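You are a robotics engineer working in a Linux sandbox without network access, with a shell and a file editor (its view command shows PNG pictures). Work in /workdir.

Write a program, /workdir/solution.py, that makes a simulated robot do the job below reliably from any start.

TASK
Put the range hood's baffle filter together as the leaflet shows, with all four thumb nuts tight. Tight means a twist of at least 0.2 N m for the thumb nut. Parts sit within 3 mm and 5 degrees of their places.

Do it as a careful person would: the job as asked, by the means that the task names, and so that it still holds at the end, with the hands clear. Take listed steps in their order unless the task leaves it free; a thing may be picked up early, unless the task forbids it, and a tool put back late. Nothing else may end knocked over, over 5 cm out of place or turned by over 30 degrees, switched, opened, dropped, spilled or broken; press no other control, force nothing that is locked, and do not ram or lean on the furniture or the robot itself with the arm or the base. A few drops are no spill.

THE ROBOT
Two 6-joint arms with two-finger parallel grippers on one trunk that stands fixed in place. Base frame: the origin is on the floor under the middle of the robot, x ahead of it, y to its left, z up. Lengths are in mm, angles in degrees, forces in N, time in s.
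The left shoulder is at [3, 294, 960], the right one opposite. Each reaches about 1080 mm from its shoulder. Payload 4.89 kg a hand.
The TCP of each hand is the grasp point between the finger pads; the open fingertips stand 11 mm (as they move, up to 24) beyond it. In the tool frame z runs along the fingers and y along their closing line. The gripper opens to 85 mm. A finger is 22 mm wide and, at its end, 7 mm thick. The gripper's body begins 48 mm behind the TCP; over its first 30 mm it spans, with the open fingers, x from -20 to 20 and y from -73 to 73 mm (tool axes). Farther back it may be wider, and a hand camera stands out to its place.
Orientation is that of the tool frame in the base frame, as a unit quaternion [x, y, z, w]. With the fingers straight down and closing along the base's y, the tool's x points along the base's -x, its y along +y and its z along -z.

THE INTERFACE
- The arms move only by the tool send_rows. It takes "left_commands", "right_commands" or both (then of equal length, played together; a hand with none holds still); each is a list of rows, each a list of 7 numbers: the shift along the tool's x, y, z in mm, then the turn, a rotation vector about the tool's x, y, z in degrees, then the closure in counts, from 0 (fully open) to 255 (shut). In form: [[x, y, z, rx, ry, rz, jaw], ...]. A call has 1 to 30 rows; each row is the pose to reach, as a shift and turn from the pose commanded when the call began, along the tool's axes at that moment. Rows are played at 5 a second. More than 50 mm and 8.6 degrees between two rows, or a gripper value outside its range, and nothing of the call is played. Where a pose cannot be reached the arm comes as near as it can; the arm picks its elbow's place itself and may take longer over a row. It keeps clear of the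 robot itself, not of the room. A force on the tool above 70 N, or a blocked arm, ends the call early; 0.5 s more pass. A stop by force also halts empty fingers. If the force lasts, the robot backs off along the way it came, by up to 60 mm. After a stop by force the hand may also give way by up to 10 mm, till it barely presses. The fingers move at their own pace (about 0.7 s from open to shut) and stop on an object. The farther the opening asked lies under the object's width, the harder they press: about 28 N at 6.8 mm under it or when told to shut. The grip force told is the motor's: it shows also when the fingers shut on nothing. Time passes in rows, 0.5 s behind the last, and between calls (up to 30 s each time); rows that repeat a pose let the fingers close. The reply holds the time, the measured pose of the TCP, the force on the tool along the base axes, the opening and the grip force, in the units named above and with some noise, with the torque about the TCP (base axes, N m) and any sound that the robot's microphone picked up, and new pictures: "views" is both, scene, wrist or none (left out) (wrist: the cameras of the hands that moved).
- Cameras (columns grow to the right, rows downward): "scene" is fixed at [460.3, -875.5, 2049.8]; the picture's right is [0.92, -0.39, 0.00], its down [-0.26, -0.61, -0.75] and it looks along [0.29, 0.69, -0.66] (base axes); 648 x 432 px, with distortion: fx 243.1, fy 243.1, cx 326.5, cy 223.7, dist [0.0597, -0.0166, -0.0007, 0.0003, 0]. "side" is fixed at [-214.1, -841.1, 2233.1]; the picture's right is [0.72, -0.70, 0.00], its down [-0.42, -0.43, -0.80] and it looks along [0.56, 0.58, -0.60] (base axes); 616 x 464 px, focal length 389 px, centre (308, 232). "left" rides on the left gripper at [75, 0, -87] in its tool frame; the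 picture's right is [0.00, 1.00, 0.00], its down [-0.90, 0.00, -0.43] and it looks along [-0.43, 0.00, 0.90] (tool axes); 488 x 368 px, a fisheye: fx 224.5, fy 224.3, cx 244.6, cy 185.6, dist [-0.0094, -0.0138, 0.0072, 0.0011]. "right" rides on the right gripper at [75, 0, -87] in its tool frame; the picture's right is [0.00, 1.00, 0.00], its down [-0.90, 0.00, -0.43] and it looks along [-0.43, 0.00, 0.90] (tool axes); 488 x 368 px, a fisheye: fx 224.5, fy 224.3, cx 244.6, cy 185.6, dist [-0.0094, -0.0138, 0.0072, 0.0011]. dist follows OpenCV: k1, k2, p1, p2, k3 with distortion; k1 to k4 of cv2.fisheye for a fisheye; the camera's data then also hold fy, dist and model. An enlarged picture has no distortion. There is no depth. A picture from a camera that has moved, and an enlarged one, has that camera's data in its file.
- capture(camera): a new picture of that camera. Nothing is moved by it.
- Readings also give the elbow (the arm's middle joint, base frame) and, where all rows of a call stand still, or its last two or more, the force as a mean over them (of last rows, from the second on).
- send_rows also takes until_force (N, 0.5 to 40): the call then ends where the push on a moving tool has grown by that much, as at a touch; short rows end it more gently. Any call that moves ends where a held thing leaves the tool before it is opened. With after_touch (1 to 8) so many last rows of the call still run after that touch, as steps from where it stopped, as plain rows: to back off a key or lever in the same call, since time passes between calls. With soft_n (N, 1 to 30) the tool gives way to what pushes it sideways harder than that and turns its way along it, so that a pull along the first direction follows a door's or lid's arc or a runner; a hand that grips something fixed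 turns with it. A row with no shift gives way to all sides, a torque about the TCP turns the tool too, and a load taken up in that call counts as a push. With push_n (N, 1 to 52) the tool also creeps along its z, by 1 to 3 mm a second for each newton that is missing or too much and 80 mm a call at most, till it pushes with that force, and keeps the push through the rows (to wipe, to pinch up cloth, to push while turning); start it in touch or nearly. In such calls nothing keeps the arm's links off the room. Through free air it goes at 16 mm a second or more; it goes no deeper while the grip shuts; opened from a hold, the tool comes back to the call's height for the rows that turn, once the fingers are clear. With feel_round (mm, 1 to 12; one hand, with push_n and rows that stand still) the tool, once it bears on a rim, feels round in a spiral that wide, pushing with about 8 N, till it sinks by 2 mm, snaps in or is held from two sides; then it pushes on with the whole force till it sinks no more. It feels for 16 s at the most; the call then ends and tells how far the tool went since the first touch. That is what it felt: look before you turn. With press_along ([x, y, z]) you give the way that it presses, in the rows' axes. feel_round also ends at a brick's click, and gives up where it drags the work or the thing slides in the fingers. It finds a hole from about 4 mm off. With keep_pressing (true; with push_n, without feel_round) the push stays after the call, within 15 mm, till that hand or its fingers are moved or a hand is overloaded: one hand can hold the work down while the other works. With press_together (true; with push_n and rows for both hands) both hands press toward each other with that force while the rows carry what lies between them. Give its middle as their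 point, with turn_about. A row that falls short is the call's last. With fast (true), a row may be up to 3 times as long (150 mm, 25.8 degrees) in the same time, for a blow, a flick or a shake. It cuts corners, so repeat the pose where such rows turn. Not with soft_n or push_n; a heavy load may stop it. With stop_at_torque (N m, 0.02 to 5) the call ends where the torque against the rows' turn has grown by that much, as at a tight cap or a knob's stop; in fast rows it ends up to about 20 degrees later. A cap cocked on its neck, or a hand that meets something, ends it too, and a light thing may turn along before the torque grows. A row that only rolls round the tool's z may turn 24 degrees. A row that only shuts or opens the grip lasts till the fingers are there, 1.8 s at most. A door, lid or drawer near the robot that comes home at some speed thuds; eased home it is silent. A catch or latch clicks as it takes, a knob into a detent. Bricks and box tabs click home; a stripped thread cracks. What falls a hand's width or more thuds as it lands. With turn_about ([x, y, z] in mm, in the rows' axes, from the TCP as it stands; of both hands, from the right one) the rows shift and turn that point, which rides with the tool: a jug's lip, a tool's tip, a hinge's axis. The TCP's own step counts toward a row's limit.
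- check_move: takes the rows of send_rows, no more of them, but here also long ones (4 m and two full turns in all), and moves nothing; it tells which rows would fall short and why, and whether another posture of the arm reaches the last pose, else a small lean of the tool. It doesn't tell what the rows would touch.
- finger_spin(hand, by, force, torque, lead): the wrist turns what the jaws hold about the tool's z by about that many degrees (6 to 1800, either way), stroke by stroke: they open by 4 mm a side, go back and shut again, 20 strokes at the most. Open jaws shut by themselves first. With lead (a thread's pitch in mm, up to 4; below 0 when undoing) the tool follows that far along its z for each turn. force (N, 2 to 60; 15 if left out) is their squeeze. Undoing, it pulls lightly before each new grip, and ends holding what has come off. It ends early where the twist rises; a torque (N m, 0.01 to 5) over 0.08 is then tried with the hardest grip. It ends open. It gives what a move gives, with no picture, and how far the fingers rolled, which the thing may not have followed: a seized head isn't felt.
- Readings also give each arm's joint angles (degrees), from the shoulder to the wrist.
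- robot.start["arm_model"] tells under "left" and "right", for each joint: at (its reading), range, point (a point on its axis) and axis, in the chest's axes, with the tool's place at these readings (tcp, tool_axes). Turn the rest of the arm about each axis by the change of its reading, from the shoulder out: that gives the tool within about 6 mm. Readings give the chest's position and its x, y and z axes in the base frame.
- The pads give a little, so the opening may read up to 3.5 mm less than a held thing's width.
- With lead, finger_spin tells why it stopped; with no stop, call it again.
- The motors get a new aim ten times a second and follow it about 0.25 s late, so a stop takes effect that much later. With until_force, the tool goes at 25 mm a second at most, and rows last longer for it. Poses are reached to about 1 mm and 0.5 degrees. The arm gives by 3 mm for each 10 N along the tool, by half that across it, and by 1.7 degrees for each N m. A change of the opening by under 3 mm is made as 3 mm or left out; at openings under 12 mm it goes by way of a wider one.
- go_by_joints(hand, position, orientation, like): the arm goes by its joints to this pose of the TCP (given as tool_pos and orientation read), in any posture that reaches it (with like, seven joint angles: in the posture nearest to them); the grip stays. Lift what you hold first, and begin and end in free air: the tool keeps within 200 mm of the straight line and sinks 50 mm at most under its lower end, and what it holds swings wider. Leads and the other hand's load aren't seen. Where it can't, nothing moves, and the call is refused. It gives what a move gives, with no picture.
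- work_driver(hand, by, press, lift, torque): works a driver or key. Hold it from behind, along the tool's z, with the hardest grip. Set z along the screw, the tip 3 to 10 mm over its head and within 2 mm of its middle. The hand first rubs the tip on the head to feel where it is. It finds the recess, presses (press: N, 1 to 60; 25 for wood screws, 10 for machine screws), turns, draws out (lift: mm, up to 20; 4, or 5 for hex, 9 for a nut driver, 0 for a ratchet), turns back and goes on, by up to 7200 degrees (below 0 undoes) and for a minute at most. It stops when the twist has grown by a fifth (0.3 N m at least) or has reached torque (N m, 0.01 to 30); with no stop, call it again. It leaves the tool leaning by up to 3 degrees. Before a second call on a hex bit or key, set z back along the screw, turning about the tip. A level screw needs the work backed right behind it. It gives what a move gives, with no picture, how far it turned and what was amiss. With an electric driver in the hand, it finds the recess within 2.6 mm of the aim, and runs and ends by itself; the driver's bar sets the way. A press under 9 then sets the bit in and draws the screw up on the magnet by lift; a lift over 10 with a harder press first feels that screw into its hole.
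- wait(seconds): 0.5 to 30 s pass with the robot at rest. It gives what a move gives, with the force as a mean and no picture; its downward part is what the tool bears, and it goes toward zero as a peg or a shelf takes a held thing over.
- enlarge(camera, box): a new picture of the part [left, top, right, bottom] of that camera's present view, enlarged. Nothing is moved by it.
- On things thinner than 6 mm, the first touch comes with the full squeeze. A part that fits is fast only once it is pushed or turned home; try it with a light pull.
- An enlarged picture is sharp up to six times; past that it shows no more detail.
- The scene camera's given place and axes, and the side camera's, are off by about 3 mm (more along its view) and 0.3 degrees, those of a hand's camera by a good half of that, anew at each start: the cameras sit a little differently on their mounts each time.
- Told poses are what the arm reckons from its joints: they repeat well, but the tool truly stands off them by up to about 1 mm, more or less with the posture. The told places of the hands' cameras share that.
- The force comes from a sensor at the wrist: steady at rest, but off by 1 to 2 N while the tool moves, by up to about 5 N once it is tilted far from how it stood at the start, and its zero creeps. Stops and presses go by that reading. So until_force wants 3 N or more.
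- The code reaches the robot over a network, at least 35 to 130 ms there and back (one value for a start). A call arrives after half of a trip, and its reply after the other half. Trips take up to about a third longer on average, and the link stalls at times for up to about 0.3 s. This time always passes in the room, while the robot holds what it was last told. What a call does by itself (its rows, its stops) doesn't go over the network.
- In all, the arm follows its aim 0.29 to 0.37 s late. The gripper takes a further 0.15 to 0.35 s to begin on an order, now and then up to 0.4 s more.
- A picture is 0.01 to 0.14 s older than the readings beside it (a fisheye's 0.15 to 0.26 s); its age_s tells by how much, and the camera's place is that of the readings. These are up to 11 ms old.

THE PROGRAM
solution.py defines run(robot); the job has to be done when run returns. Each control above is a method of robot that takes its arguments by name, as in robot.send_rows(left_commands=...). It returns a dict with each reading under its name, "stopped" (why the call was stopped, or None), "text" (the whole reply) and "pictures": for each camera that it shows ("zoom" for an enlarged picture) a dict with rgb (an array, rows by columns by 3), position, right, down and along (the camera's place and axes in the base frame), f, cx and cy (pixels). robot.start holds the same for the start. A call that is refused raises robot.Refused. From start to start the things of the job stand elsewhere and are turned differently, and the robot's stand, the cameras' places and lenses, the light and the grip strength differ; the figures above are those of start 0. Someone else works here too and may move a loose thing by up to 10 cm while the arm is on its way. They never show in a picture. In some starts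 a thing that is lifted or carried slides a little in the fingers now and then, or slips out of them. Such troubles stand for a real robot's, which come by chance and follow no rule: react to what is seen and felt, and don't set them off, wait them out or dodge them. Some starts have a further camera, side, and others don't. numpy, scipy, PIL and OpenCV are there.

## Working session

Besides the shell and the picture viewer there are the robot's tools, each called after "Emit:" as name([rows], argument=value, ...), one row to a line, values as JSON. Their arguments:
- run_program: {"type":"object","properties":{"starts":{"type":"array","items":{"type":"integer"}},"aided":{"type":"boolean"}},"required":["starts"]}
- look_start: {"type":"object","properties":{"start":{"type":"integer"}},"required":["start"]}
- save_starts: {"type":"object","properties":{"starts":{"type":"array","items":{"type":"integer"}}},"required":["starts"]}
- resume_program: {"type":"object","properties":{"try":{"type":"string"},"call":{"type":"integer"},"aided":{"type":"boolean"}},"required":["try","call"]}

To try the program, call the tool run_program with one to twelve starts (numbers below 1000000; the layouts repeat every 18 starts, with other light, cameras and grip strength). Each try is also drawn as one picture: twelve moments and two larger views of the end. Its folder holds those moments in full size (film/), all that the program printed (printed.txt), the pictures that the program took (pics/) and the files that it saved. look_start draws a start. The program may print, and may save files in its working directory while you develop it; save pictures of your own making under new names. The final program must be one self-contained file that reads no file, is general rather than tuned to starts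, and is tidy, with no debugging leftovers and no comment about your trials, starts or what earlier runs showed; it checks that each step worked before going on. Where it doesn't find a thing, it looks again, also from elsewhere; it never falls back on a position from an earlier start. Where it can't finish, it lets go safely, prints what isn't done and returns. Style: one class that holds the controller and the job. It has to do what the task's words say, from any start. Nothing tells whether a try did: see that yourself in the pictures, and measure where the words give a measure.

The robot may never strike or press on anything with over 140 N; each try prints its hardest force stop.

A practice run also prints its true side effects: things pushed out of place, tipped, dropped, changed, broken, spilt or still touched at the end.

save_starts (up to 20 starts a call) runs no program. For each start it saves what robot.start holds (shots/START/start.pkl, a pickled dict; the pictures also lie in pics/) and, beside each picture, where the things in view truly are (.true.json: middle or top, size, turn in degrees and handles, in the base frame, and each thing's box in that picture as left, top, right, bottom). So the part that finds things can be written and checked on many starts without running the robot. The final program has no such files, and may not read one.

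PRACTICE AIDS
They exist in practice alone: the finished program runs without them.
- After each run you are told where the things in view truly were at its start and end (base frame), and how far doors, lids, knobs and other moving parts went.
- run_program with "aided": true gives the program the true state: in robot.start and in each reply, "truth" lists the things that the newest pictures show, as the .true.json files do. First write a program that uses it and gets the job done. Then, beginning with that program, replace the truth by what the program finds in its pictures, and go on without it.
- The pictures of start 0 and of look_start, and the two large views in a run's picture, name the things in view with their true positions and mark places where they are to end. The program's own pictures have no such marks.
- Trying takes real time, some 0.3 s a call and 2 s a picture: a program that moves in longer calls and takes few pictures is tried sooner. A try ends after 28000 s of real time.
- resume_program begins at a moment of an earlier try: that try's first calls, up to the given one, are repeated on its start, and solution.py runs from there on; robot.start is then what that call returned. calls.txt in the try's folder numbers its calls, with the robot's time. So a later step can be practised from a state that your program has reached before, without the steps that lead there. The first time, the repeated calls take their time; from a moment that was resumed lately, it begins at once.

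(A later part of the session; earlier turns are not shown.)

Emit:
run_program(starts=[200,201,202,203,204,205,206,207,208,209,210,211])

```text
start 200: the program ran to its end; ended at 1399 s after 518 calls; force stops 0; side effects: none; picture: runs/039_start200/film.png
truly, at the start (base frame, mm): filter frame middle [886.0, -241.0, 763.0], turned -95.0 degrees; grease trough middle [773.0, -62.0, 747.0], turned -88.0 degrees; grease trough middle [750.0, 40.0, 747.0], turned -107.0 degrees; grease trough middle [858.0, 139.0, 747.0], turned 90.0 degrees; grease trough middle [941.0, -25.0, 747.0], turned -92.0 degrees; grease trough middle [1008.0, 59.0, 747.0], turned 91.0 degrees; baffle cover middle [760.0, -425.0, 747.0], turned -91.0 degrees; baffle cover middle [743.0, -509.0, 747.0], turned -88.0 degrees; baffle cover middle [962.0, -423.0, 747.0], turned -89.0 degrees; baffle cover middle [885.0, -564.0, 747.0], turned -172.0 degrees; clamp bar middle [699.0, -251.0, 744.0], turned -96.0 degrees; clamp bar middle [747.0, -247.0, 744.0], turned -90.0 degrees; thumb nut middle [997.0, -628.0, 748.0], turned 80.0 degrees; thumb nut middle [706.0, -620.0, 748.0], turned -163.0 degrees; thumb nut middle [717.0, -570.0, 748.0], turned -101.0 degrees; thumb nut middle [810.0, -566.0, 748.0], turned -171.0 degrees
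truly, at the end (base frame, mm): filter frame middle [854.0, -246.0, 763.0], turned -83.0 degrees; grease trough middle [864.0, -337.0, 752.0], turned -83.0 degrees; grease trough middle [859.0, -292.0, 752.0], turned -83.0 degrees; grease trough middle [849.0, -200.0, 752.0], turned 97.0 degrees; grease trough middle [854.0, -246.0, 752.0], turned -83.0 degrees; grease trough middle [844.0, -154.0, 752.0], turned 97.0 degrees; baffle cover middle [847.0, -177.0, 759.0], turned -84.0 degrees; baffle cover middle [857.0, -268.0, 759.0], turned -83.0 degrees; baffle cover middle [852.0, -223.0, 759.0], turned -84.0 degrees; baffle cover middle [861.0, -314.0, 759.0], turned -83.0 degrees; clamp bar middle [922.0, -238.0, 771.0], turned -83.0 degrees; clamp bar middle [786.0, -254.0, 771.0], turned -83.0 degrees; thumb nut middle [936.0, -359.0, 783.0], turned 21.0 degrees; thumb nut middle [772.0, -132.0, 783.0], turned 170.0 degrees; thumb nut middle [801.0, -375.0, 783.0], turned -131.0 degrees; thumb nut middle [907.0, -116.0, 783.0], turned 160.0 degrees
A thumb nut is on its seat, tightened to 0.42 N m.
A thumb nut is on its seat, tightened to 0.42 N m.
A thumb nut is on its seat, tightened to 0.42 N m.
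A thumb nut is on its seat, tightened to 0.42 N m.
The filter is put together, and all four nuts are tight.

start 201: the program ran to its end; ended at 1401 s after 507 calls; force stops 0; side effects: none; picture: runs/039_start201/film.png
truly, at the start (base frame, mm): filter frame middle [822.0, -151.0, 763.0], turned -89.0 degrees; grease trough middle [716.0, 29.0, 747.0], turned -83.0 degrees; grease trough middle [716.0, 99.0, 747.0], turned -86.0 degrees; grease trough middle [695.0, 192.0, 747.0], turned -63.0 degrees; grease trough middle [889.0, 44.0, 747.0], turned -96.0 degrees; grease trough middle [924.0, 143.0, 747.0], turned -71.0 degrees; baffle cover middle [690.0, -334.0, 747.0], turned -86.0 degrees; baffle cover middle [700.0, -428.0, 747.0], turned -88.0 degrees; baffle cover middle [875.0, -325.0, 747.0], turned -88.0 degrees; baffle cover middle [896.0, -413.0, 747.0], turned -85.0 degrees; clamp bar middle [633.0, -152.0, 744.0], turned -100.0 degrees; clamp bar middle [708.0, -148.0, 744.0], turned -91.0 degrees; thumb nut middle [639.0, -545.0, 748.0], turned 107.0 degrees; thumb nut middle [929.0, -515.0, 748.0], turned -147.0 degrees; thumb nut middle [822.0, -511.0, 748.0], turned -131.0 degrees; thumb nut middle [717.0, -507.0, 748.0], turned 8.0 degrees
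truly, at the end (base frame, mm): filter frame middle [810.0, -153.0, 763.0], turned -86.0 degrees; grease trough middle [817.0, -245.0, 752.0], turned -86.0 degrees; grease trough middle [813.0, -199.0, 752.0], turned -85.0 degrees; grease trough middle [810.0, -153.0, 752.0], turned -86.0 degrees; grease trough middle [807.0, -108.0, 752.0], turned -86.0 degrees; grease trough middle [804.0, -61.0, 752.0], turned -86.0 degrees; baffle cover middle [806.0, -84.0, 759.0], turned -86.0 degrees; baffle cover middle [815.0, -221.0, 759.0], turned -86.0 degrees; baffle cover middle [812.0, -175.0, 759.0], turned -86.0 degrees; baffle cover middle [809.0, -130.0, 759.0], turned -86.0 degrees; clamp bar middle [878.0, -148.0, 771.0], turned -86.0 degrees; clamp bar middle [742.0, -159.0, 771.0], turned -86.0 degrees; thumb nut middle [733.0, -36.0, 783.0], turned 77.0 degrees; thumb nut middle [887.0, -270.0, 783.0], turned -147.0 degrees; thumb nut middle [751.0, -280.0, 783.0], turned -145.0 degrees; thumb nut middle [869.0, -26.0, 783.0], turned -21.0 degrees
A thumb nut is on its seat, tightened to 0.42 N m.
A thumb nut is on its seat, tightened to 0.42 N m.
A thumb nut is on its seat, tightened to 0.42 N m.
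A thumb nut is on its seat, tightened to 0.42 N m.
The filter is put together, and all four nuts are tight.

start 202: the program ran to its end; ended at 1427 s after 533 calls; force stops 0; side effects: none; picture: runs/039_start202/film.png
truly, at the start (base frame, mm): filter frame middle [863.0, -177.0, 763.0], turned -90.0 degrees; grease trough middle [905.0, 155.0, 747.0], turned 117.0 degrees; grease trough middle [695.0, 59.0, 747.0], turned -87.0 degrees; grease trough middle [691.0, 137.0, 747.0], turned -80.0 degrees; grease trough middle [890.0, -5.0, 747.0], turned -88.0 degrees; grease trough middle [970.0, 69.0, 747.0], turned -91.0 degrees; baffle cover middle [716.0, -374.0, 747.0], turned -95.0 degrees; baffle cover middle [708.0, -456.0, 747.0], turned -84.0 degrees; baffle cover middle [886.0, -381.0, 747.0], turned -88.0 degrees; baffle cover middle [909.0, -459.0, 747.0], turned -84.0 degrees; clamp bar middle [748.0, -129.0, 744.0], turned -91.0 degrees; clamp bar middle [666.0, -176.0, 744.0], turned 92.0 degrees; thumb nut middle [1050.0, -478.0, 748.0], turned 41.0 degrees; thumb nut middle [933.0, -586.0, 748.0], turned 132.0 degrees; thumb nut middle [802.0, -577.0, 748.0], turned 117.0 degrees; thumb nut middle [634.0, -518.0, 748.0], turned -150.0 degrees
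truly, at the end (base frame, mm): filter frame middle [835.0, -183.0, 763.0], turned -81.0 degrees; grease trough middle [821.0, -92.0, 752.0], turned 99.0 degrees; grease trough middle [842.0, -228.0, 752.0], turned -80.0 degrees; grease trough middle [851.0, -274.0, 752.0], turned -80.0 degrees; grease trough middle [834.0, -184.0, 752.0], turned -81.0 degrees; grease trough middle [828.0, -137.0, 752.0], turned -81.0 degrees; baffle cover middle [832.0, -160.0, 759.0], turned -81.0 degrees; baffle cover middle [846.0, -251.0, 759.0], turned -80.0 degrees; baffle cover middle [824.0, -114.0, 759.0], turned -81.0 degrees; baffle cover middle [838.0, -205.0, 759.0], turned -81.0 degrees; clamp bar middle [903.0, -172.0, 771.0], turned -81.0 degrees; clamp bar middle [767.0, -195.0, 771.0], turned 99.0 degrees; thumb nut middle [922.0, -293.0, 783.0], turned 1.0 degrees; thumb nut middle [748.0, -73.0, 783.0], turned 108.0 degrees; thumb nut middle [788.0, -315.0, 783.0], turned 92.0 degrees; thumb nut middle [882.0, -51.0, 783.0], turned -174.0 degrees
A thumb nut is on its seat, tightened to 0.42 N m.
A thumb nut is on its seat, tightened to 0.42 N m.
A thumb nut is on its seat, tightened to 0.42 N m.
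A thumb nut is on its seat, tightened to 0.42 N m.
The filter is put together, and all four nuts are tight.

start 203: the program ran to its end; ended at 1464 s after 538 calls; force stops 0; side effects: none; picture: runs/039_start203/film.png
truly, at the start (base frame, mm): filter frame middle [847.0, -175.0, 763.0], turned -89.0 degrees; grease trough middle [724.0, -2.0, 747.0], turned -87.0 degrees; grease trough middle [710.0, 62.0, 747.0], turned -92.0 degrees; grease trough middle [704.0, 133.0, 747.0], turned -98.0 degrees; grease trough middle [959.0, 98.0, 747.0], turned -179.0 degrees; grease trough middle [865.0, 110.0, 747.0], turned 24.0 degrees; baffle cover middle [776.0, -377.0, 747.0], turned -89.0 degrees; baffle cover middle [780.0, -454.0, 747.0], turned -88.0 degrees; baffle cover middle [805.0, -529.0, 747.0], turned 85.0 degrees; baffle cover middle [993.0, -497.0, 747.0], turned 58.0 degrees; clamp bar middle [620.0, -198.0, 744.0], turned -90.0 degrees; clamp bar middle [692.0, -204.0, 744.0], turned -100.0 degrees; thumb nut middle [667.0, -409.0, 748.0], turned 170.0 degrees; thumb nut middle [974.0, -378.0, 748.0], turned -93.0 degrees; thumb nut middle [642.0, -526.0, 748.0], turned -37.0 degrees; thumb nut middle [819.0, -590.0, 748.0], turned 7.0 degrees
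truly, at the end (base frame, mm): filter frame middle [823.0, -176.0, 763.0], turned -86.0 degrees; grease trough middle [831.0, -268.0, 752.0], turned -85.0 degrees; grease trough middle [828.0, -223.0, 752.0], turned -86.0 degrees; grease trough middle [824.0, -177.0, 752.0], turned -86.0 degrees; grease trough middle [817.0, -85.0, 752.0], turned 94.0 degrees; grease trough middle [821.0, -131.0, 752.0], turned 94.0 degrees; baffle cover middle [819.0, -107.0, 759.0], turned -86.0 degrees; baffle cover middle [822.0, -153.0, 759.0], turned -86.0 degrees; baffle cover middle [826.0, -199.0, 759.0], turned 95.0 degrees; baffle cover middle [829.0, -244.0, 759.0], turned 94.0 degrees; clamp bar middle [892.0, -171.0, 771.0], turned -86.0 degrees; clamp bar middle [755.0, -182.0, 771.0], turned -86.0 degrees; thumb nut middle [882.0, -49.0, 783.0], turned 140.0 degrees; thumb nut middle [900.0, -293.0, 783.0], turned 64.0 degrees; thumb nut middle [765.0, -304.0, 783.0], turned -64.0 degrees; thumb nut middle [746.0, -59.0, 783.0], turned -20.0 degrees
A thumb nut is on its seat, tightened to 0.36 N m.
A thumb nut is on its seat, tightened to 0.36 N m.
A thumb nut is on its seat, tightened to 0.36 N m.
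A thumb nut is on its seat, tightened to 0.36 N m.
The filter is put together, and all four nuts are tight.

start 204: the program ran to its end; ended at 1570 s after 553 calls; force stops 0; side effects: none; picture: runs/039_start204/film.png
truly, at the start (base frame, mm): filter frame middle [874.0, -136.0, 763.0], turned -89.0 degrees; grease trough middle [710.0, 45.0, 747.0], turned -89.0 degrees; grease trough middle [682.0, 117.0, 747.0], turned -101.0 degrees; grease trough middle [689.0, 222.0, 747.0], turned 78.0 degrees; grease trough middle [894.0, 51.0, 747.0], turned -86.0 degrees; grease trough middle [1017.0, 149.0, 747.0], turned 82.0 degrees; baffle cover middle [722.0, -325.0, 747.0], turned -91.0 degrees; baffle cover middle [717.0, -385.0, 747.0], turned -85.0 degrees; baffle cover middle [890.0, -325.0, 747.0], turned -88.0 degrees; baffle cover middle [943.0, -401.0, 747.0], turned -106.0 degrees; clamp bar middle [623.0, -135.0, 744.0], turned -88.0 degrees; clamp bar middle [735.0, -150.0, 744.0], turned -86.0 degrees; thumb nut middle [699.0, -448.0, 748.0], turned -10.0 degrees; thumb nut middle [628.0, -527.0, 748.0], turned 112.0 degrees; thumb nut middle [819.0, -446.0, 748.0], turned 129.0 degrees; thumb nut middle [605.0, -354.0, 748.0], turned 23.0 degrees
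truly, at the end (base frame, mm): filter frame middle [831.0, -151.0, 763.0], turned -74.0 degrees; grease trough middle [856.0, -239.0, 752.0], turned -74.0 degrees; grease trough middle [844.0, -194.0, 752.0], turned -74.0 degrees; grease trough middle [832.0, -151.0, 752.0], turned 106.0 degrees; grease trough middle [820.0, -106.0, 752.0], turned -74.0 degrees; grease trough middle [807.0, -62.0, 752.0], turned 106.0 degrees; baffle cover middle [826.0, -129.0, 759.0], turned -75.0 degrees; baffle cover middle [837.0, -172.0, 759.0], turned -74.0 degrees; baffle cover middle [813.0, -84.0, 759.0], turned -75.0 degrees; baffle cover middle [850.0, -216.0, 759.0], turned -74.0 degrees; clamp bar middle [766.0, -170.0, 771.0], turned -74.0 degrees; clamp bar middle [897.0, -133.0, 771.0], turned -75.0 degrees; thumb nut middle [733.0, -51.0, 783.0], turned -43.0 degrees; thumb nut middle [930.0, -250.0, 783.0], turned 91.0 degrees; thumb nut middle [863.0, -14.0, 783.0], turned 95.0 degrees; thumb nut middle [799.0, -287.0, 783.0], turned -11.0 degrees
A trough is not where it should be; looking for it.
A bar is not where it should be; looking for it.
A thumb nut is on its seat, tightened to 0.42 N m.
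A thumb nut is on its seat, tightened to 0.42 N m.
A thumb nut is on its seat, tightened to 0.42 N m.
A thumb nut is on its seat, tightened to 0.42 N m.
The filter is put together, and all four nuts are tight.

start 205: the program ran to its end; ended at 1425 s after 526 calls; force stops 0; side effects: none; picture: runs/039_start205/film.png
truly, at the start (base frame, mm): filter frame middle [849.0, -189.0, 763.0], turned -85.0 degrees; grease trough middle [719.0, -6.0, 747.0], turned -90.0 degrees; grease trough middle [747.0, 75.0, 747.0], turned -93.0 degrees; grease trough middle [698.0, 175.0, 747.0], turned -87.0 degrees; grease trough middle [915.0, 20.0, 747.0], turned -85.0 degrees; grease trough middle [928.0, 139.0, 747.0], turned 155.0 degrees; baffle cover middle [700.0, -379.0, 747.0], turned -93.0 degrees; baffle cover middle [646.0, -519.0, 747.0], turned 174.0 degrees; baffle cover middle [875.0, -376.0, 747.0], turned -84.0 degrees; baffle cover middle [876.0, -440.0, 747.0], turned -88.0 degrees; clamp bar middle [629.0, -193.0, 744.0], turned -93.0 degrees; clamp bar middle [707.0, -194.0, 744.0], turned -80.0 degrees; thumb nut middle [954.0, -567.0, 748.0], turned 80.0 degrees; thumb nut middle [844.0, -523.0, 748.0], turned 21.0 degrees; thumb nut middle [923.0, -494.0, 748.0], turned 129.0 degrees; thumb nut middle [723.0, -478.0, 748.0], turned -101.0 degrees
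truly, at the end (base frame, mm): filter frame middle [835.0, -191.0, 763.0], turned -81.0 degrees; grease trough middle [851.0, -282.0, 752.0], turned -80.0 degrees; grease trough middle [843.0, -237.0, 752.0], turned -81.0 degrees; grease trough middle [835.0, -191.0, 752.0], turned -81.0 degrees; grease trough middle [828.0, -147.0, 752.0], turned -81.0 degrees; grease trough middle [821.0, -101.0, 752.0], turned 99.0 degrees; baffle cover middle [832.0, -169.0, 759.0], turned -81.0 degrees; baffle cover middle [846.0, -259.0, 759.0], turned 99.0 degrees; baffle cover middle [825.0, -124.0, 759.0], turned -81.0 degrees; baffle cover middle [839.0, -213.0, 759.0], turned -81.0 degrees; clamp bar middle [902.0, -180.0, 771.0], turned -81.0 degrees; clamp bar middle [767.0, -203.0, 771.0], turned -81.0 degrees; thumb nut middle [922.0, -301.0, 783.0], turned 42.0 degrees; thumb nut middle [748.0, -82.0, 783.0], turned -4.0 degrees; thumb nut middle [788.0, -323.0, 783.0], turned 106.0 degrees; thumb nut middle [882.0, -60.0, 783.0], turned -126.0 degrees
A thumb nut is on its seat, tightened to 0.36 N m.
A thumb nut is on its seat, tightened to 0.36 N m.
A thumb nut is on its seat, tightened to 0.36 N m.
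A thumb nut is on its seat, tightened to 0.36 N m.
The filter is put together, and all four nuts are tight.

start 206: the program ran to its end; ended at 1383 s after 514 calls; force stops 0; side effects: none; picture: runs/039_start206/film.png
truly, at the start (base frame, mm): filter frame middle [817.0, -149.0, 763.0], turned -91.0 degrees; grease trough middle [683.0, 47.0, 747.0], turned -98.0 degrees; grease trough middle [710.0, 112.0, 747.0], turned -92.0 degrees; grease trough middle [889.0, 178.0, 747.0], turned 78.0 degrees; grease trough middle [861.0, 36.0, 747.0], turned -84.0 degrees; grease trough middle [890.0, 105.0, 747.0], turned -93.0 degrees; baffle cover middle [719.0, -322.0, 747.0], turned -89.0 degrees; baffle cover middle [748.0, -426.0, 747.0], turned -100.0 degrees; baffle cover middle [915.0, -333.0, 747.0], turned -94.0 degrees; baffle cover middle [974.0, -418.0, 747.0], turned -103.0 degrees; clamp bar middle [638.0, -133.0, 744.0], turned -87.0 degrees; clamp bar middle [701.0, -143.0, 744.0], turned -88.0 degrees; thumb nut middle [636.0, -397.0, 748.0], turned 88.0 degrees; thumb nut middle [735.0, -506.0, 748.0], turned 124.0 degrees; thumb nut middle [792.0, -535.0, 748.0], turned -55.0 degrees; thumb nut middle [861.0, -497.0, 748.0], turned -96.0 degrees
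truly, at the end (base frame, mm): filter frame middle [806.0, -149.0, 763.0], turned -89.0 degrees; grease trough middle [807.0, -242.0, 752.0], turned -89.0 degrees; grease trough middle [807.0, -196.0, 752.0], turned -89.0 degrees; grease trough middle [806.0, -57.0, 752.0], turned 91.0 degrees; grease trough middle [805.0, -150.0, 752.0], turned -89.0 degrees; grease trough middle [805.0, -104.0, 752.0], turned -89.0 degrees; baffle cover middle [806.0, -126.0, 759.0], turned -89.0 degrees; baffle cover middle [807.0, -171.0, 759.0], turned -89.0 degrees; baffle cover middle [806.0, -80.0, 759.0], turned -89.0 degrees; baffle cover middle [807.0, -218.0, 759.0], turned -89.0 degrees; clamp bar middle [737.0, -151.0, 771.0], turned -89.0 degrees; clamp bar middle [874.0, -148.0, 771.0], turned -90.0 degrees; thumb nut middle [872.0, -26.0, 783.0], turned 57.0 degrees; thumb nut middle [739.0, -273.0, 783.0], turned 78.0 degrees; thumb nut middle [736.0, -28.0, 783.0], turned -87.0 degrees; thumb nut middle [875.0, -271.0, 783.0], turned -143.0 degrees
A thumb nut is on its seat, tightened to 0.42 N m.
A thumb nut is on its seat, tightened to 0.42 N m.
A thumb nut is on its seat, tightened to 0.42 N m.
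A thumb nut is on its seat, tightened to 0.42 N m.
The filter is put together, and all four nuts are tight.

start 207: the program ran to its end; ended at 1397 s after 528 calls; force stops 0; side effects: none; picture: runs/039_start207/film.png
truly, at the start (base frame, mm): filter frame middle [823.0, -190.0, 763.0], turned 97.0 degrees; grease trough middle [691.0, -7.0, 747.0], turned -90.0 degrees; grease trough middle [768.0, 53.0, 747.0], turned -91.0 degrees; grease trough middle [698.0, 167.0, 747.0], turned 54.0 degrees; grease trough middle [890.0, -5.0, 747.0], turned -88.0 degrees; grease trough middle [969.0, 136.0, 747.0], turned 47.0 degrees; baffle cover middle [710.0, -375.0, 747.0], turned -91.0 degrees; baffle cover middle [693.0, -436.0, 747.0], turned -85.0 degrees; baffle cover middle [883.0, -372.0, 747.0], turned -90.0 degrees; baffle cover middle [886.0, -435.0, 747.0], turned -93.0 degrees; clamp bar middle [616.0, -182.0, 744.0], turned -88.0 degrees; clamp bar middle [695.0, -207.0, 744.0], turned -93.0 degrees; thumb nut middle [867.0, -578.0, 748.0], turned 6.0 degrees; thumb nut middle [976.0, -496.0, 748.0], turned -79.0 degrees; thumb nut middle [874.0, -501.0, 748.0], turned 160.0 degrees; thumb nut middle [621.0, -556.0, 748.0], turned 65.0 degrees
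truly, at the end (base frame, mm): filter frame middle [820.0, -195.0, 763.0], turned 96.0 degrees; grease trough middle [830.0, -286.0, 752.0], turned -84.0 degrees; grease trough middle [825.0, -240.0, 752.0], turned -84.0 degrees; grease trough middle [815.0, -149.0, 752.0], turned 96.0 degrees; grease trough middle [819.0, -195.0, 752.0], turned -84.0 degrees; grease trough middle [810.0, -103.0, 752.0], turned 96.0 degrees; baffle cover middle [822.0, -217.0, 759.0], turned -84.0 degrees; baffle cover middle [826.0, -263.0, 759.0], turned -84.0 degrees; baffle cover middle [812.0, -126.0, 759.0], turned -84.0 degrees; baffle cover middle [817.0, -172.0, 759.0], turned -84.0 degrees; clamp bar middle [887.0, -187.0, 771.0], turned -84.0 degrees; clamp bar middle [752.0, -201.0, 771.0], turned -84.0 degrees; thumb nut middle [739.0, -80.0, 783.0], turned 12.0 degrees; thumb nut middle [900.0, -309.0, 783.0], turned -91.0 degrees; thumb nut middle [874.0, -66.0, 783.0], turned 134.0 degrees; thumb nut middle [765.0, -324.0, 783.0], turned 25.0 degrees
A thumb nut is on its seat, tightened to 0.42 N m.
A thumb nut is on its seat, tightened to 0.42 N m.
A thumb nut is on its seat, tightened to 0.42 N m.
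A thumb nut is on its seat, tightened to 0.42 N m.
The filter is put together, and all four nuts are tight.

start 208: the program ran to its end; ended at 1381 s after 523 calls; force stops 0; side effects: none; picture: runs/039_start208/film.png
truly, at the start (base frame, mm): filter frame middle [817.0, -190.0, 763.0], turned -89.0 degrees; grease trough middle [716.0, 0.0, 747.0], turned -96.0 degrees; grease trough middle [712.0, 74.0, 747.0], turned -88.0 degrees; grease trough middle [660.0, 180.0, 747.0], turned -41.0 degrees; grease trough middle [890.0, -5.0, 747.0], turned -88.0 degrees; grease trough middle [894.0, 97.0, 747.0], turned 66.0 degrees; baffle cover middle [720.0, -387.0, 747.0], turned -79.0 degrees; baffle cover middle [687.0, -516.0, 747.0], turned -154.0 degrees; baffle cover middle [890.0, -375.0, 747.0], turned -88.0 degrees; baffle cover middle [907.0, -525.0, 747.0], turned -11.0 degrees; clamp bar middle [619.0, -199.0, 744.0], turned -86.0 degrees; clamp bar middle [697.0, -196.0, 744.0], turned -92.0 degrees; thumb nut middle [831.0, -547.0, 748.0], turned -171.0 degrees; thumb nut middle [839.0, -604.0, 748.0], turned -162.0 degrees; thumb nut middle [992.0, -500.0, 748.0], turned -36.0 degrees; thumb nut middle [1065.0, -413.0, 748.0], turned 127.0 degrees
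truly, at the end (base frame, mm): filter frame middle [814.0, -191.0, 763.0], turned -89.0 degrees; grease trough middle [815.0, -283.0, 752.0], turned -89.0 degrees; grease trough middle [814.0, -236.0, 752.0], turned -89.0 degrees; grease trough middle [813.0, -145.0, 752.0], turned -89.0 degrees; grease trough middle [813.0, -191.0, 752.0], turned -89.0 degrees; grease trough middle [813.0, -98.0, 752.0], turned 91.0 degrees; baffle cover middle [813.0, -168.0, 759.0], turned -90.0 degrees; baffle cover middle [814.0, -213.0, 759.0], turned -89.0 degrees; baffle cover middle [813.0, -121.0, 759.0], turned -89.0 degrees; baffle cover middle [815.0, -260.0, 759.0], turned -89.0 degrees; clamp bar middle [883.0, -189.0, 771.0], turned -89.0 degrees; clamp bar middle [746.0, -190.0, 771.0], turned -89.0 degrees; thumb nut middle [881.0, -67.0, 783.0], turned 170.0 degrees; thumb nut middle [747.0, -314.0, 783.0], turned 154.0 degrees; thumb nut middle [745.0, -69.0, 783.0], turned -74.0 degrees; thumb nut middle [883.0, -312.0, 783.0], turned 107.0 degrees
A thumb nut is on its seat, tightened to 0.42 N m.
A thumb nut is on its seat, tightened to 0.42 N m.
A thumb nut is on its seat, tightened to 0.42 N m.
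A thumb nut is on its seat, tightened to 0.42 N m.
The filter is put together, and all four nuts are tight.

start 209: the program ran to its end; ended at 1359 s after 511 calls; force stops 0; side effects: none; picture: runs/039_start209/film.png
truly, at the start (base frame, mm): filter frame middle [804.0, -193.0, 763.0], turned -85.0 degrees; grease trough middle [696.0, -4.0, 747.0], turned -88.0 degrees; grease trough middle [740.0, 89.0, 747.0], turned -96.0 degrees; grease trough middle [742.0, 182.0, 747.0], turned -104.0 degrees; grease trough middle [893.0, -7.0, 747.0], turned -93.0 degrees; grease trough middle [979.0, 127.0, 747.0], turned 106.0 degrees; baffle cover middle [710.0, -375.0, 747.0], turned -91.0 degrees; baffle cover middle [759.0, -486.0, 747.0], turned -84.0 degrees; baffle cover middle [898.0, -382.0, 747.0], turned -97.0 degrees; baffle cover middle [950.0, -507.0, 747.0], turned 85.0 degrees; clamp bar middle [654.0, -194.0, 744.0], turned -92.0 degrees; clamp bar middle [601.0, -232.0, 744.0], turned -93.0 degrees; thumb nut middle [634.0, -434.0, 748.0], turned -112.0 degrees; thumb nut middle [853.0, -586.0, 748.0], turned -25.0 degrees; thumb nut middle [729.0, -564.0, 748.0], turned 75.0 degrees; thumb nut middle [1069.0, -565.0, 748.0], turned 76.0 degrees
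truly, at the end (base frame, mm): filter frame middle [801.0, -193.0, 763.0], turned -84.0 degrees; grease trough middle [810.0, -284.0, 752.0], turned -84.0 degrees; grease trough middle [805.0, -239.0, 752.0], turned -84.0 degrees; grease trough middle [796.0, -148.0, 752.0], turned -84.0 degrees; grease trough middle [800.0, -192.0, 752.0], turned -84.0 degrees; grease trough middle [791.0, -101.0, 752.0], turned 96.0 degrees; baffle cover middle [793.0, -124.0, 759.0], turned -84.0 degrees; baffle cover middle [803.0, -216.0, 759.0], turned -84.0 degrees; baffle cover middle [798.0, -169.0, 759.0], turned -84.0 degrees; baffle cover middle [807.0, -261.0, 759.0], turned 96.0 degrees; clamp bar middle [733.0, -199.0, 771.0], turned -84.0 degrees; clamp bar middle [868.0, -186.0, 771.0], turned -84.0 degrees; thumb nut middle [856.0, -64.0, 783.0], turned -140.0 degrees; thumb nut middle [721.0, -77.0, 783.0], turned -54.0 degrees; thumb nut middle [745.0, -321.0, 783.0], turned 46.0 degrees; thumb nut middle [880.0, -308.0, 783.0], turned 47.0 degrees
A thumb nut is on its seat, tightened to 0.42 N m.
A thumb nut is on its seat, tightened to 0.42 N m.
A thumb nut is on its seat, tightened to 0.42 N m.
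A thumb nut is on its seat, tightened to 0.42 N m.
The filter is put together, and all four nuts are tight.

start 210: the program ran to its end; ended at 1431 s after 536 calls; force stops 0; side effects: none; picture: runs/039_start210/film.png
truly, at the start (base frame, mm): filter frame middle [823.0, -187.0, 763.0], turned -91.0 degrees; grease trough middle [710.0, -5.0, 747.0], turned -89.0 degrees; grease trough middle [710.0, 62.0, 747.0], turned -92.0 degrees; grease trough middle [700.0, 151.0, 747.0], turned -84.0 degrees; grease trough middle [907.0, -3.0, 747.0], turned -100.0 degrees; grease trough middle [919.0, 106.0, 747.0], turned 96.0 degrees; baffle cover middle [640.0, -309.0, 747.0], turned -180.0 degrees; baffle cover middle [702.0, -432.0, 747.0], turned -94.0 degrees; baffle cover middle [905.0, -385.0, 747.0], turned -88.0 degrees; baffle cover middle [890.0, -469.0, 747.0], turned -85.0 degrees; clamp bar middle [609.0, -60.0, 744.0], turned -92.0 degrees; clamp bar middle [698.0, -187.0, 744.0], turned -88.0 degrees; thumb nut middle [715.0, -492.0, 748.0], turned -134.0 degrees; thumb nut middle [936.0, -532.0, 748.0], turned -85.0 degrees; thumb nut middle [727.0, -359.0, 748.0], turned -5.0 degrees; thumb nut middle [1033.0, -488.0, 748.0], turned -64.0 degrees
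truly, at the end (base frame, mm): filter frame middle [820.0, -187.0, 763.0], turned -91.0 degrees; grease trough middle [818.0, -279.0, 752.0], turned -91.0 degrees; grease trough middle [820.0, -188.0, 752.0], turned -91.0 degrees; grease trough middle [819.0, -234.0, 752.0], turned -91.0 degrees; grease trough middle [820.0, -141.0, 752.0], turned -91.0 degrees; grease trough middle [821.0, -95.0, 752.0], turned 89.0 degrees; baffle cover middle [818.0, -255.0, 759.0], turned -91.0 degrees; baffle cover middle [821.0, -164.0, 759.0], turned -91.0 degrees; baffle cover middle [821.0, -118.0, 759.0], turned -91.0 degrees; baffle cover middle [819.0, -209.0, 759.0], turned -91.0 degrees; clamp bar middle [888.0, -188.0, 771.0], turned -91.0 degrees; clamp bar middle [752.0, -186.0, 771.0], turned -91.0 degrees; thumb nut middle [750.0, -308.0, 783.0], turned -170.0 degrees; thumb nut middle [754.0, -63.0, 783.0], turned -122.0 degrees; thumb nut middle [890.0, -66.0, 783.0], turned -41.0 degrees; thumb nut middle [886.0, -311.0, 783.0], turned -114.0 degrees
A thumb nut is on its seat, tightened to 0.42 N m.
A thumb nut is on its seat, tightened to 0.42 N m.
A thumb nut is on its seat, tightened to 0.42 N m.
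A thumb nut is on its seat, tightened to 0.42 N m.
The filter is put together, and all four nuts are tight.

start 211: the program ran to its end; ended at 1548 s after 532 calls; force stops 0; side effects: none; picture: runs/039_start211/film.png
truly, at the start (base frame, mm): filter frame middle [858.0, -179.0, 763.0], turned -94.0 degrees; grease trough middle [710.0, -5.0, 747.0], turned -89.0 degrees; grease trough middle [889.0, 32.0, 747.0], turned 69.0 degrees; grease trough middle [700.0, 199.0, 747.0], turned -80.0 degrees; grease trough middle [916.0, 189.0, 747.0], turned -106.0 degrees; grease trough middle [737.0, 116.0, 747.0], turned 89.0 degrees; baffle cover middle [692.0, -375.0, 747.0], turned -86.0 degrees; baffle cover middle [695.0, -522.0, 747.0], turned -4.0 degrees; baffle cover middle [861.0, -372.0, 747.0], turned -85.0 degrees; baffle cover middle [901.0, -443.0, 747.0], turned -93.0 degrees; clamp bar middle [635.0, -178.0, 744.0], turned -85.0 degrees; clamp bar middle [692.0, -202.0, 744.0], turned -86.0 degrees; thumb nut middle [637.0, -506.0, 748.0], turned -177.0 degrees; thumb nut middle [883.0, -518.0, 748.0], turned -149.0 degrees; thumb nut middle [817.0, -563.0, 748.0], turned -127.0 degrees; thumb nut middle [943.0, -594.0, 748.0], turned -114.0 degrees
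truly, at the end (base frame, mm): filter frame middle [830.0, -187.0, 763.0], turned -84.0 degrees; grease trough middle [841.0, -278.0, 752.0], turned -83.0 degrees; grease trough middle [829.0, -187.0, 752.0], turned 96.0 degrees; grease trough middle [826.0, -141.0, 752.0], turned -84.0 degrees; grease trough middle [820.0, -95.0, 752.0], turned -83.0 degrees; grease trough middle [836.0, -233.0, 752.0], turned 96.0 degrees; baffle cover middle [832.0, -209.0, 759.0], turned -84.0 degrees; baffle cover middle [837.0, -255.0, 759.0], turned 96.0 degrees; baffle cover middle [823.0, -118.0, 759.0], turned -84.0 degrees; baffle cover middle [828.0, -163.0, 759.0], turned -84.0 degrees; clamp bar middle [898.0, -180.0, 771.0], turned -84.0 degrees; clamp bar middle [762.0, -195.0, 771.0], turned -84.0 degrees; thumb nut middle [776.0, -316.0, 783.0], turned 173.0 degrees; thumb nut middle [884.0, -57.0, 783.0], turned -175.0 degrees; thumb nut middle [748.0, -73.0, 783.0], turned -151.0 degrees; thumb nut middle [911.0, -301.0, 783.0], turned -156.0 degrees
A cover is not where it should be; looking for it.
A thumb nut is on its seat, tightened to 0.3 N m.
A thumb nut is on its seat, tightened to 0.36 N m.
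A thumb nut is on its seat, tightened to 0.36 N m.
A thumb nut is on its seat, tightened to 0.36 N m.
The filter is put together, and all four nuts are tight.
```

```bash
cd /workdir && ls runs/039_start204 runs/039_start204/film | head -40 && cat runs/039_start204/printed.txt
```

```text
runs/039_start204:
calls.txt
film
film.png
pics
printed.txt
solution.py

runs/039_start204/film:
00_0s.png
01_52s.png
02_92s.png
03_150s.png
04_218s.png
05_379s.png
06_527s.png
07_782s.png
08_919s.png
09_1137s.png
10_1335s.png
11_1570s.png
A trough is not where it should be; looking for it.
A bar is not where it should be; looking for it.
A thumb nut is on its seat, tightened to 0.42 N m.
A thumb nut is on its seat, tightened to 0.42 N m.
A thumb nut is on its seat, tightened to 0.42 N m.
A thumb nut is on its seat, tightened to 0.42 N m.
The filter is put together, and all four nuts are tight.
```

View /workdir/runs/039_start204/film.png

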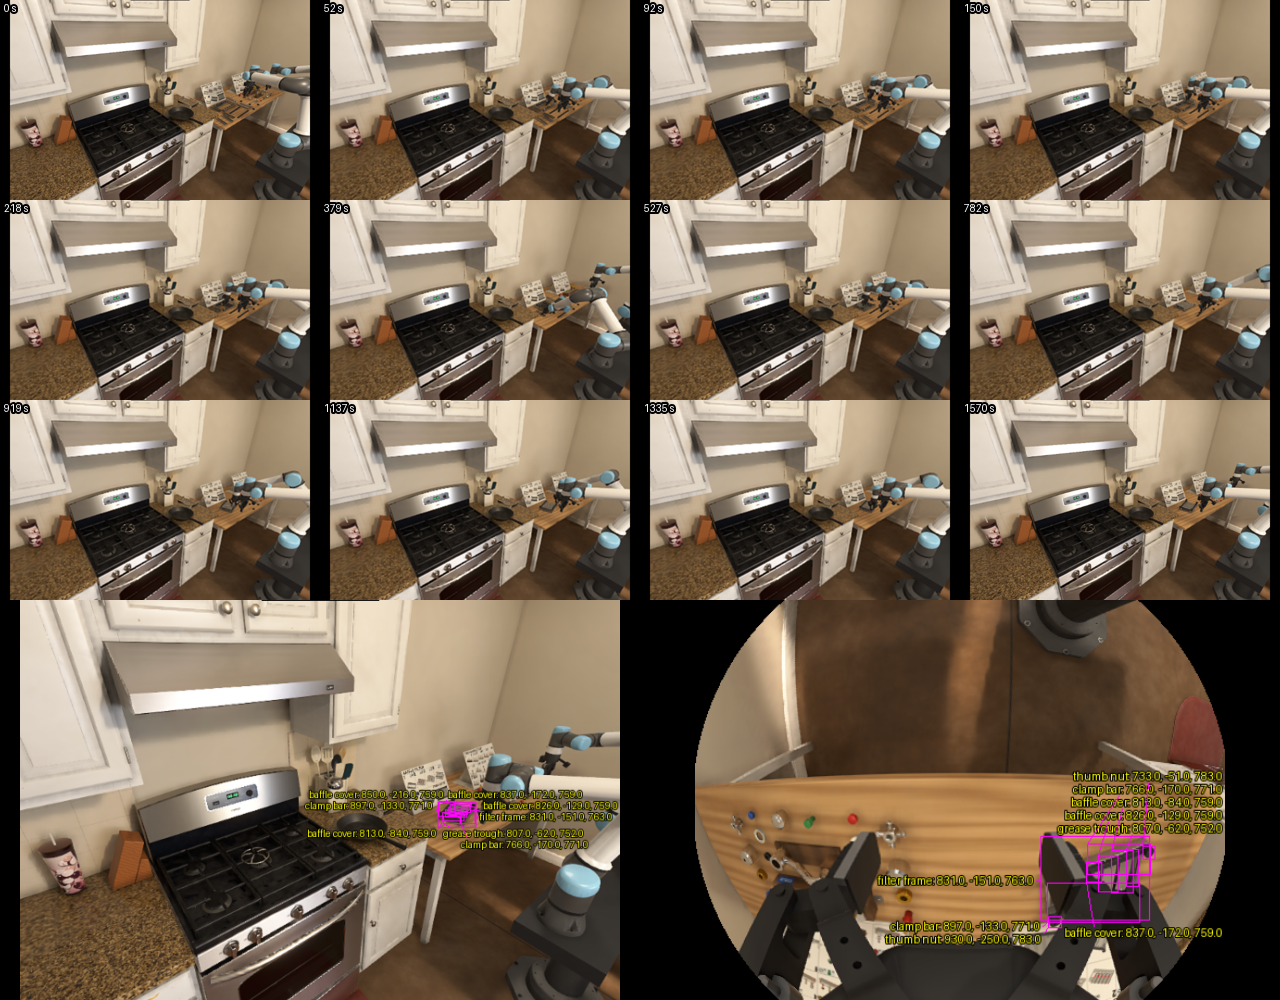

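```bash
cd /workdir && cat > chk.py <<'EOF'
import numpy as np, itertools, sys
from scipy.optimize import least_squares
R={
200:"854 -246 -83;864 -337 -83,859 -292 -83,849 -200 97,854 -246 -83,844 -154 97;847 -177 -84,857 -268 -83,852 -223 -84,861 -314 -83;922 -238 -83,786 -254 -83;936 -359,772 -132,801 -375,907 -116",
201:"810 -153 -86;817 -245 -86,813 -199 -85,810 -153 -86,807 -108 -86,804 -61 -86;806 -84 -86,815 -221 -86,812 -175 -86,809 -130 -86;878 -148 -86,742 -159 -86;733 -36,887 -270,751 -280,869 -26",
202:"835 -183 -81;821 -92 99,842 -228 -80,851 -274 -80,834 -184 -81,828 -137 -81;832 -160 -81,846 -251 -80,824 -114 -81,838 -205 -81;903 -172 -81,767 -195 99;922 -293,748 -73,788 -315,882 -51",
203:"823 -176 -86;831 -268 -85,828 -223 -86,824 -177 -86,817 -85 94,821 -131 94;819 -107 -86,822 -153 -86,826 -199 95,829 -244 94;892 -171 -86,755 -182 -86;882 -49,900 -293,765 -304,746 -59",
204:"831 -151 -74;856 -239 -74,844 -194 -74,832 -151 106,820 -106 -74,807 -62 106;826 -129 -75,837 -172 -74,813 -84 -75,850 -216 -74;766 -170 -74,897 -133 -75;733 -51,930 -250,863 -14,799 -287",
205:"835 -191 -81;851 -282 -80,843 -237 -81,835 -191 -81,828 -147 -81,821 -101 99;832 -169 -81,846 -259 99,825 -124 -81,839 -213 -81;902 -180 -81,767 -203 -81;922 -301,748 -82,788 -323,882 -60",
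206:"806 -149 -89;807 -242 -89,807 -196 -89,806 -57 91,805 -150 -89,805 -104 -89;806 -126 -89,807 -171 -89,806 -80 -89,807 -218 -89;737 -151 -89,874 -148 -90;872 -26,739 -273,736 -28,875 -271",
207:"820 -195 96;830 -286 -84,825 -240 -84,815 -149 96,819 -195 -84,810 -103 96;822 -217 -84,826 -263 -84,812 -126 -84,817 -172 -84;887 -187 -84,752 -201 -84;739 -80,900 -309,874 -66,765 -324",
208:"814 -191 -89;815 -283 -89,814 -236 -89,813 -145 -89,813 -191 -89,813 -98 91;813 -168 -90,814 -213 -89,813 -121 -89,815 -260 -89;883 -189 -89,746 -190 -89;881 -67,747 -314,745 -69,883 -312",
209:"801 -193 -84;810 -284 -84,805 -239 -84,796 -148 -84,800 -192 -84,791 -101 96;793 -124 -84,803 -216 -84,798 -169 -84,807 -261 96;733 -199 -84,868 -186 -84;856 -64,721 -77,745 -321,880 -308",
210:"820 -187 -91;818 -279 -91,820 -188 -91,819 -234 -91,820 -141 -91,821 -95 89;818 -255 -91,821 -164 -91,821 -118 -91,819 -209 -91;888 -188 -91,752 -186 -91;750 -308,754 -63,890 -66,886 -311",
211:"830 -187 -84;841 -278 -83,829 -187 96,826 -141 -84,820 -95 -83,836 -233 96;832 -209 -84,837 -255 96,823 -118 -84,828 -163 -84;898 -180 -84,762 -195 -84;776 -316,884 -57,748 -73,911 -301"}
S=[[(0,y) for y in(-92,-46,0,46,92)],[(0,y) for y in(69,23,-23,-69)],[(-68,0),(68,0)],[(x,y) for x in(-68,68) for y in(-123,123)]]
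for k,v in R.items():
    g=[[list(map(float,p.split())) for p in q.split(',')] for q in v.split(';')]
    f=g[0][0]; a=np.radians((f[2]+90+90)%180-90); M=np.array([[np.cos(a),-np.sin(a)],[np.sin(a),np.cos(a)]])
    out=[]
    for parts,seats in zip(g[1:],S):
        d=np.linalg.norm(((np.array(parts)[:,:2]-f[:2])@M)[:,None]-np.array(seats),axis=-1)
        assert len(set(d.argmin(1)))==len(seats)
        out.append(round(d.min(1).max(),1))
    ang=max(abs((p[2]-f[2]+90)%180-90) for q in g[1:4] for p in q)
    print(k,'worst mm (trough, cover, bar, nut)',out,'worst deg',ang)
EOF
python3 chk.py | sed 's/np.float64//g'
```

```text
200 worst mm (trough, cover, bar, nut) [(1.4), (1.5), (0.6), (1.5)] worst deg 1.0
201 worst mm (trough, cover, bar, nut) [(0.9), (1.0), (1.3), (1.1)] worst deg 1.0
202 worst mm (trough, cover, bar, nut) [(1.6), (0.9), (1.6), (1.0)] worst deg 1.0
203 worst mm (trough, cover, bar, nut) [(2.1), (1.4), (1.3), (1.4)] worst deg 1.0
204 worst mm (trough, cover, bar, nut) [(1.9), (1.3), (1.0), (1.4)] worst deg 1.0
205 worst mm (trough, cover, bar, nut) [(1.6), (1.4), (1.6), (1.9)] worst deg 1.0
206 worst mm (trough, cover, bar, nut) [(1.6), (1.2), (1.3), (1.2)] worst deg 1.0
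207 worst mm (trough, cover, bar, nut) [(1.0), (1.4), (1.2), (1.3)] worst deg 0.0
208 worst mm (trough, cover, bar, nut) [(1.3), (1.1), (2.2), (1.6)] worst deg 1.0
209 worst mm (trough, cover, bar, nut) [(1.4), (1.4), (1.2), (1.9)] worst deg 0.0
210 worst mm (trough, cover, bar, nut) [(1.0), (1.3), (0.2), (0.8)] worst deg 0.0
211 worst mm (trough, cover, bar, nut) [(1.5), (1.2), (1.0), (1.9)] worst deg 1.0
```

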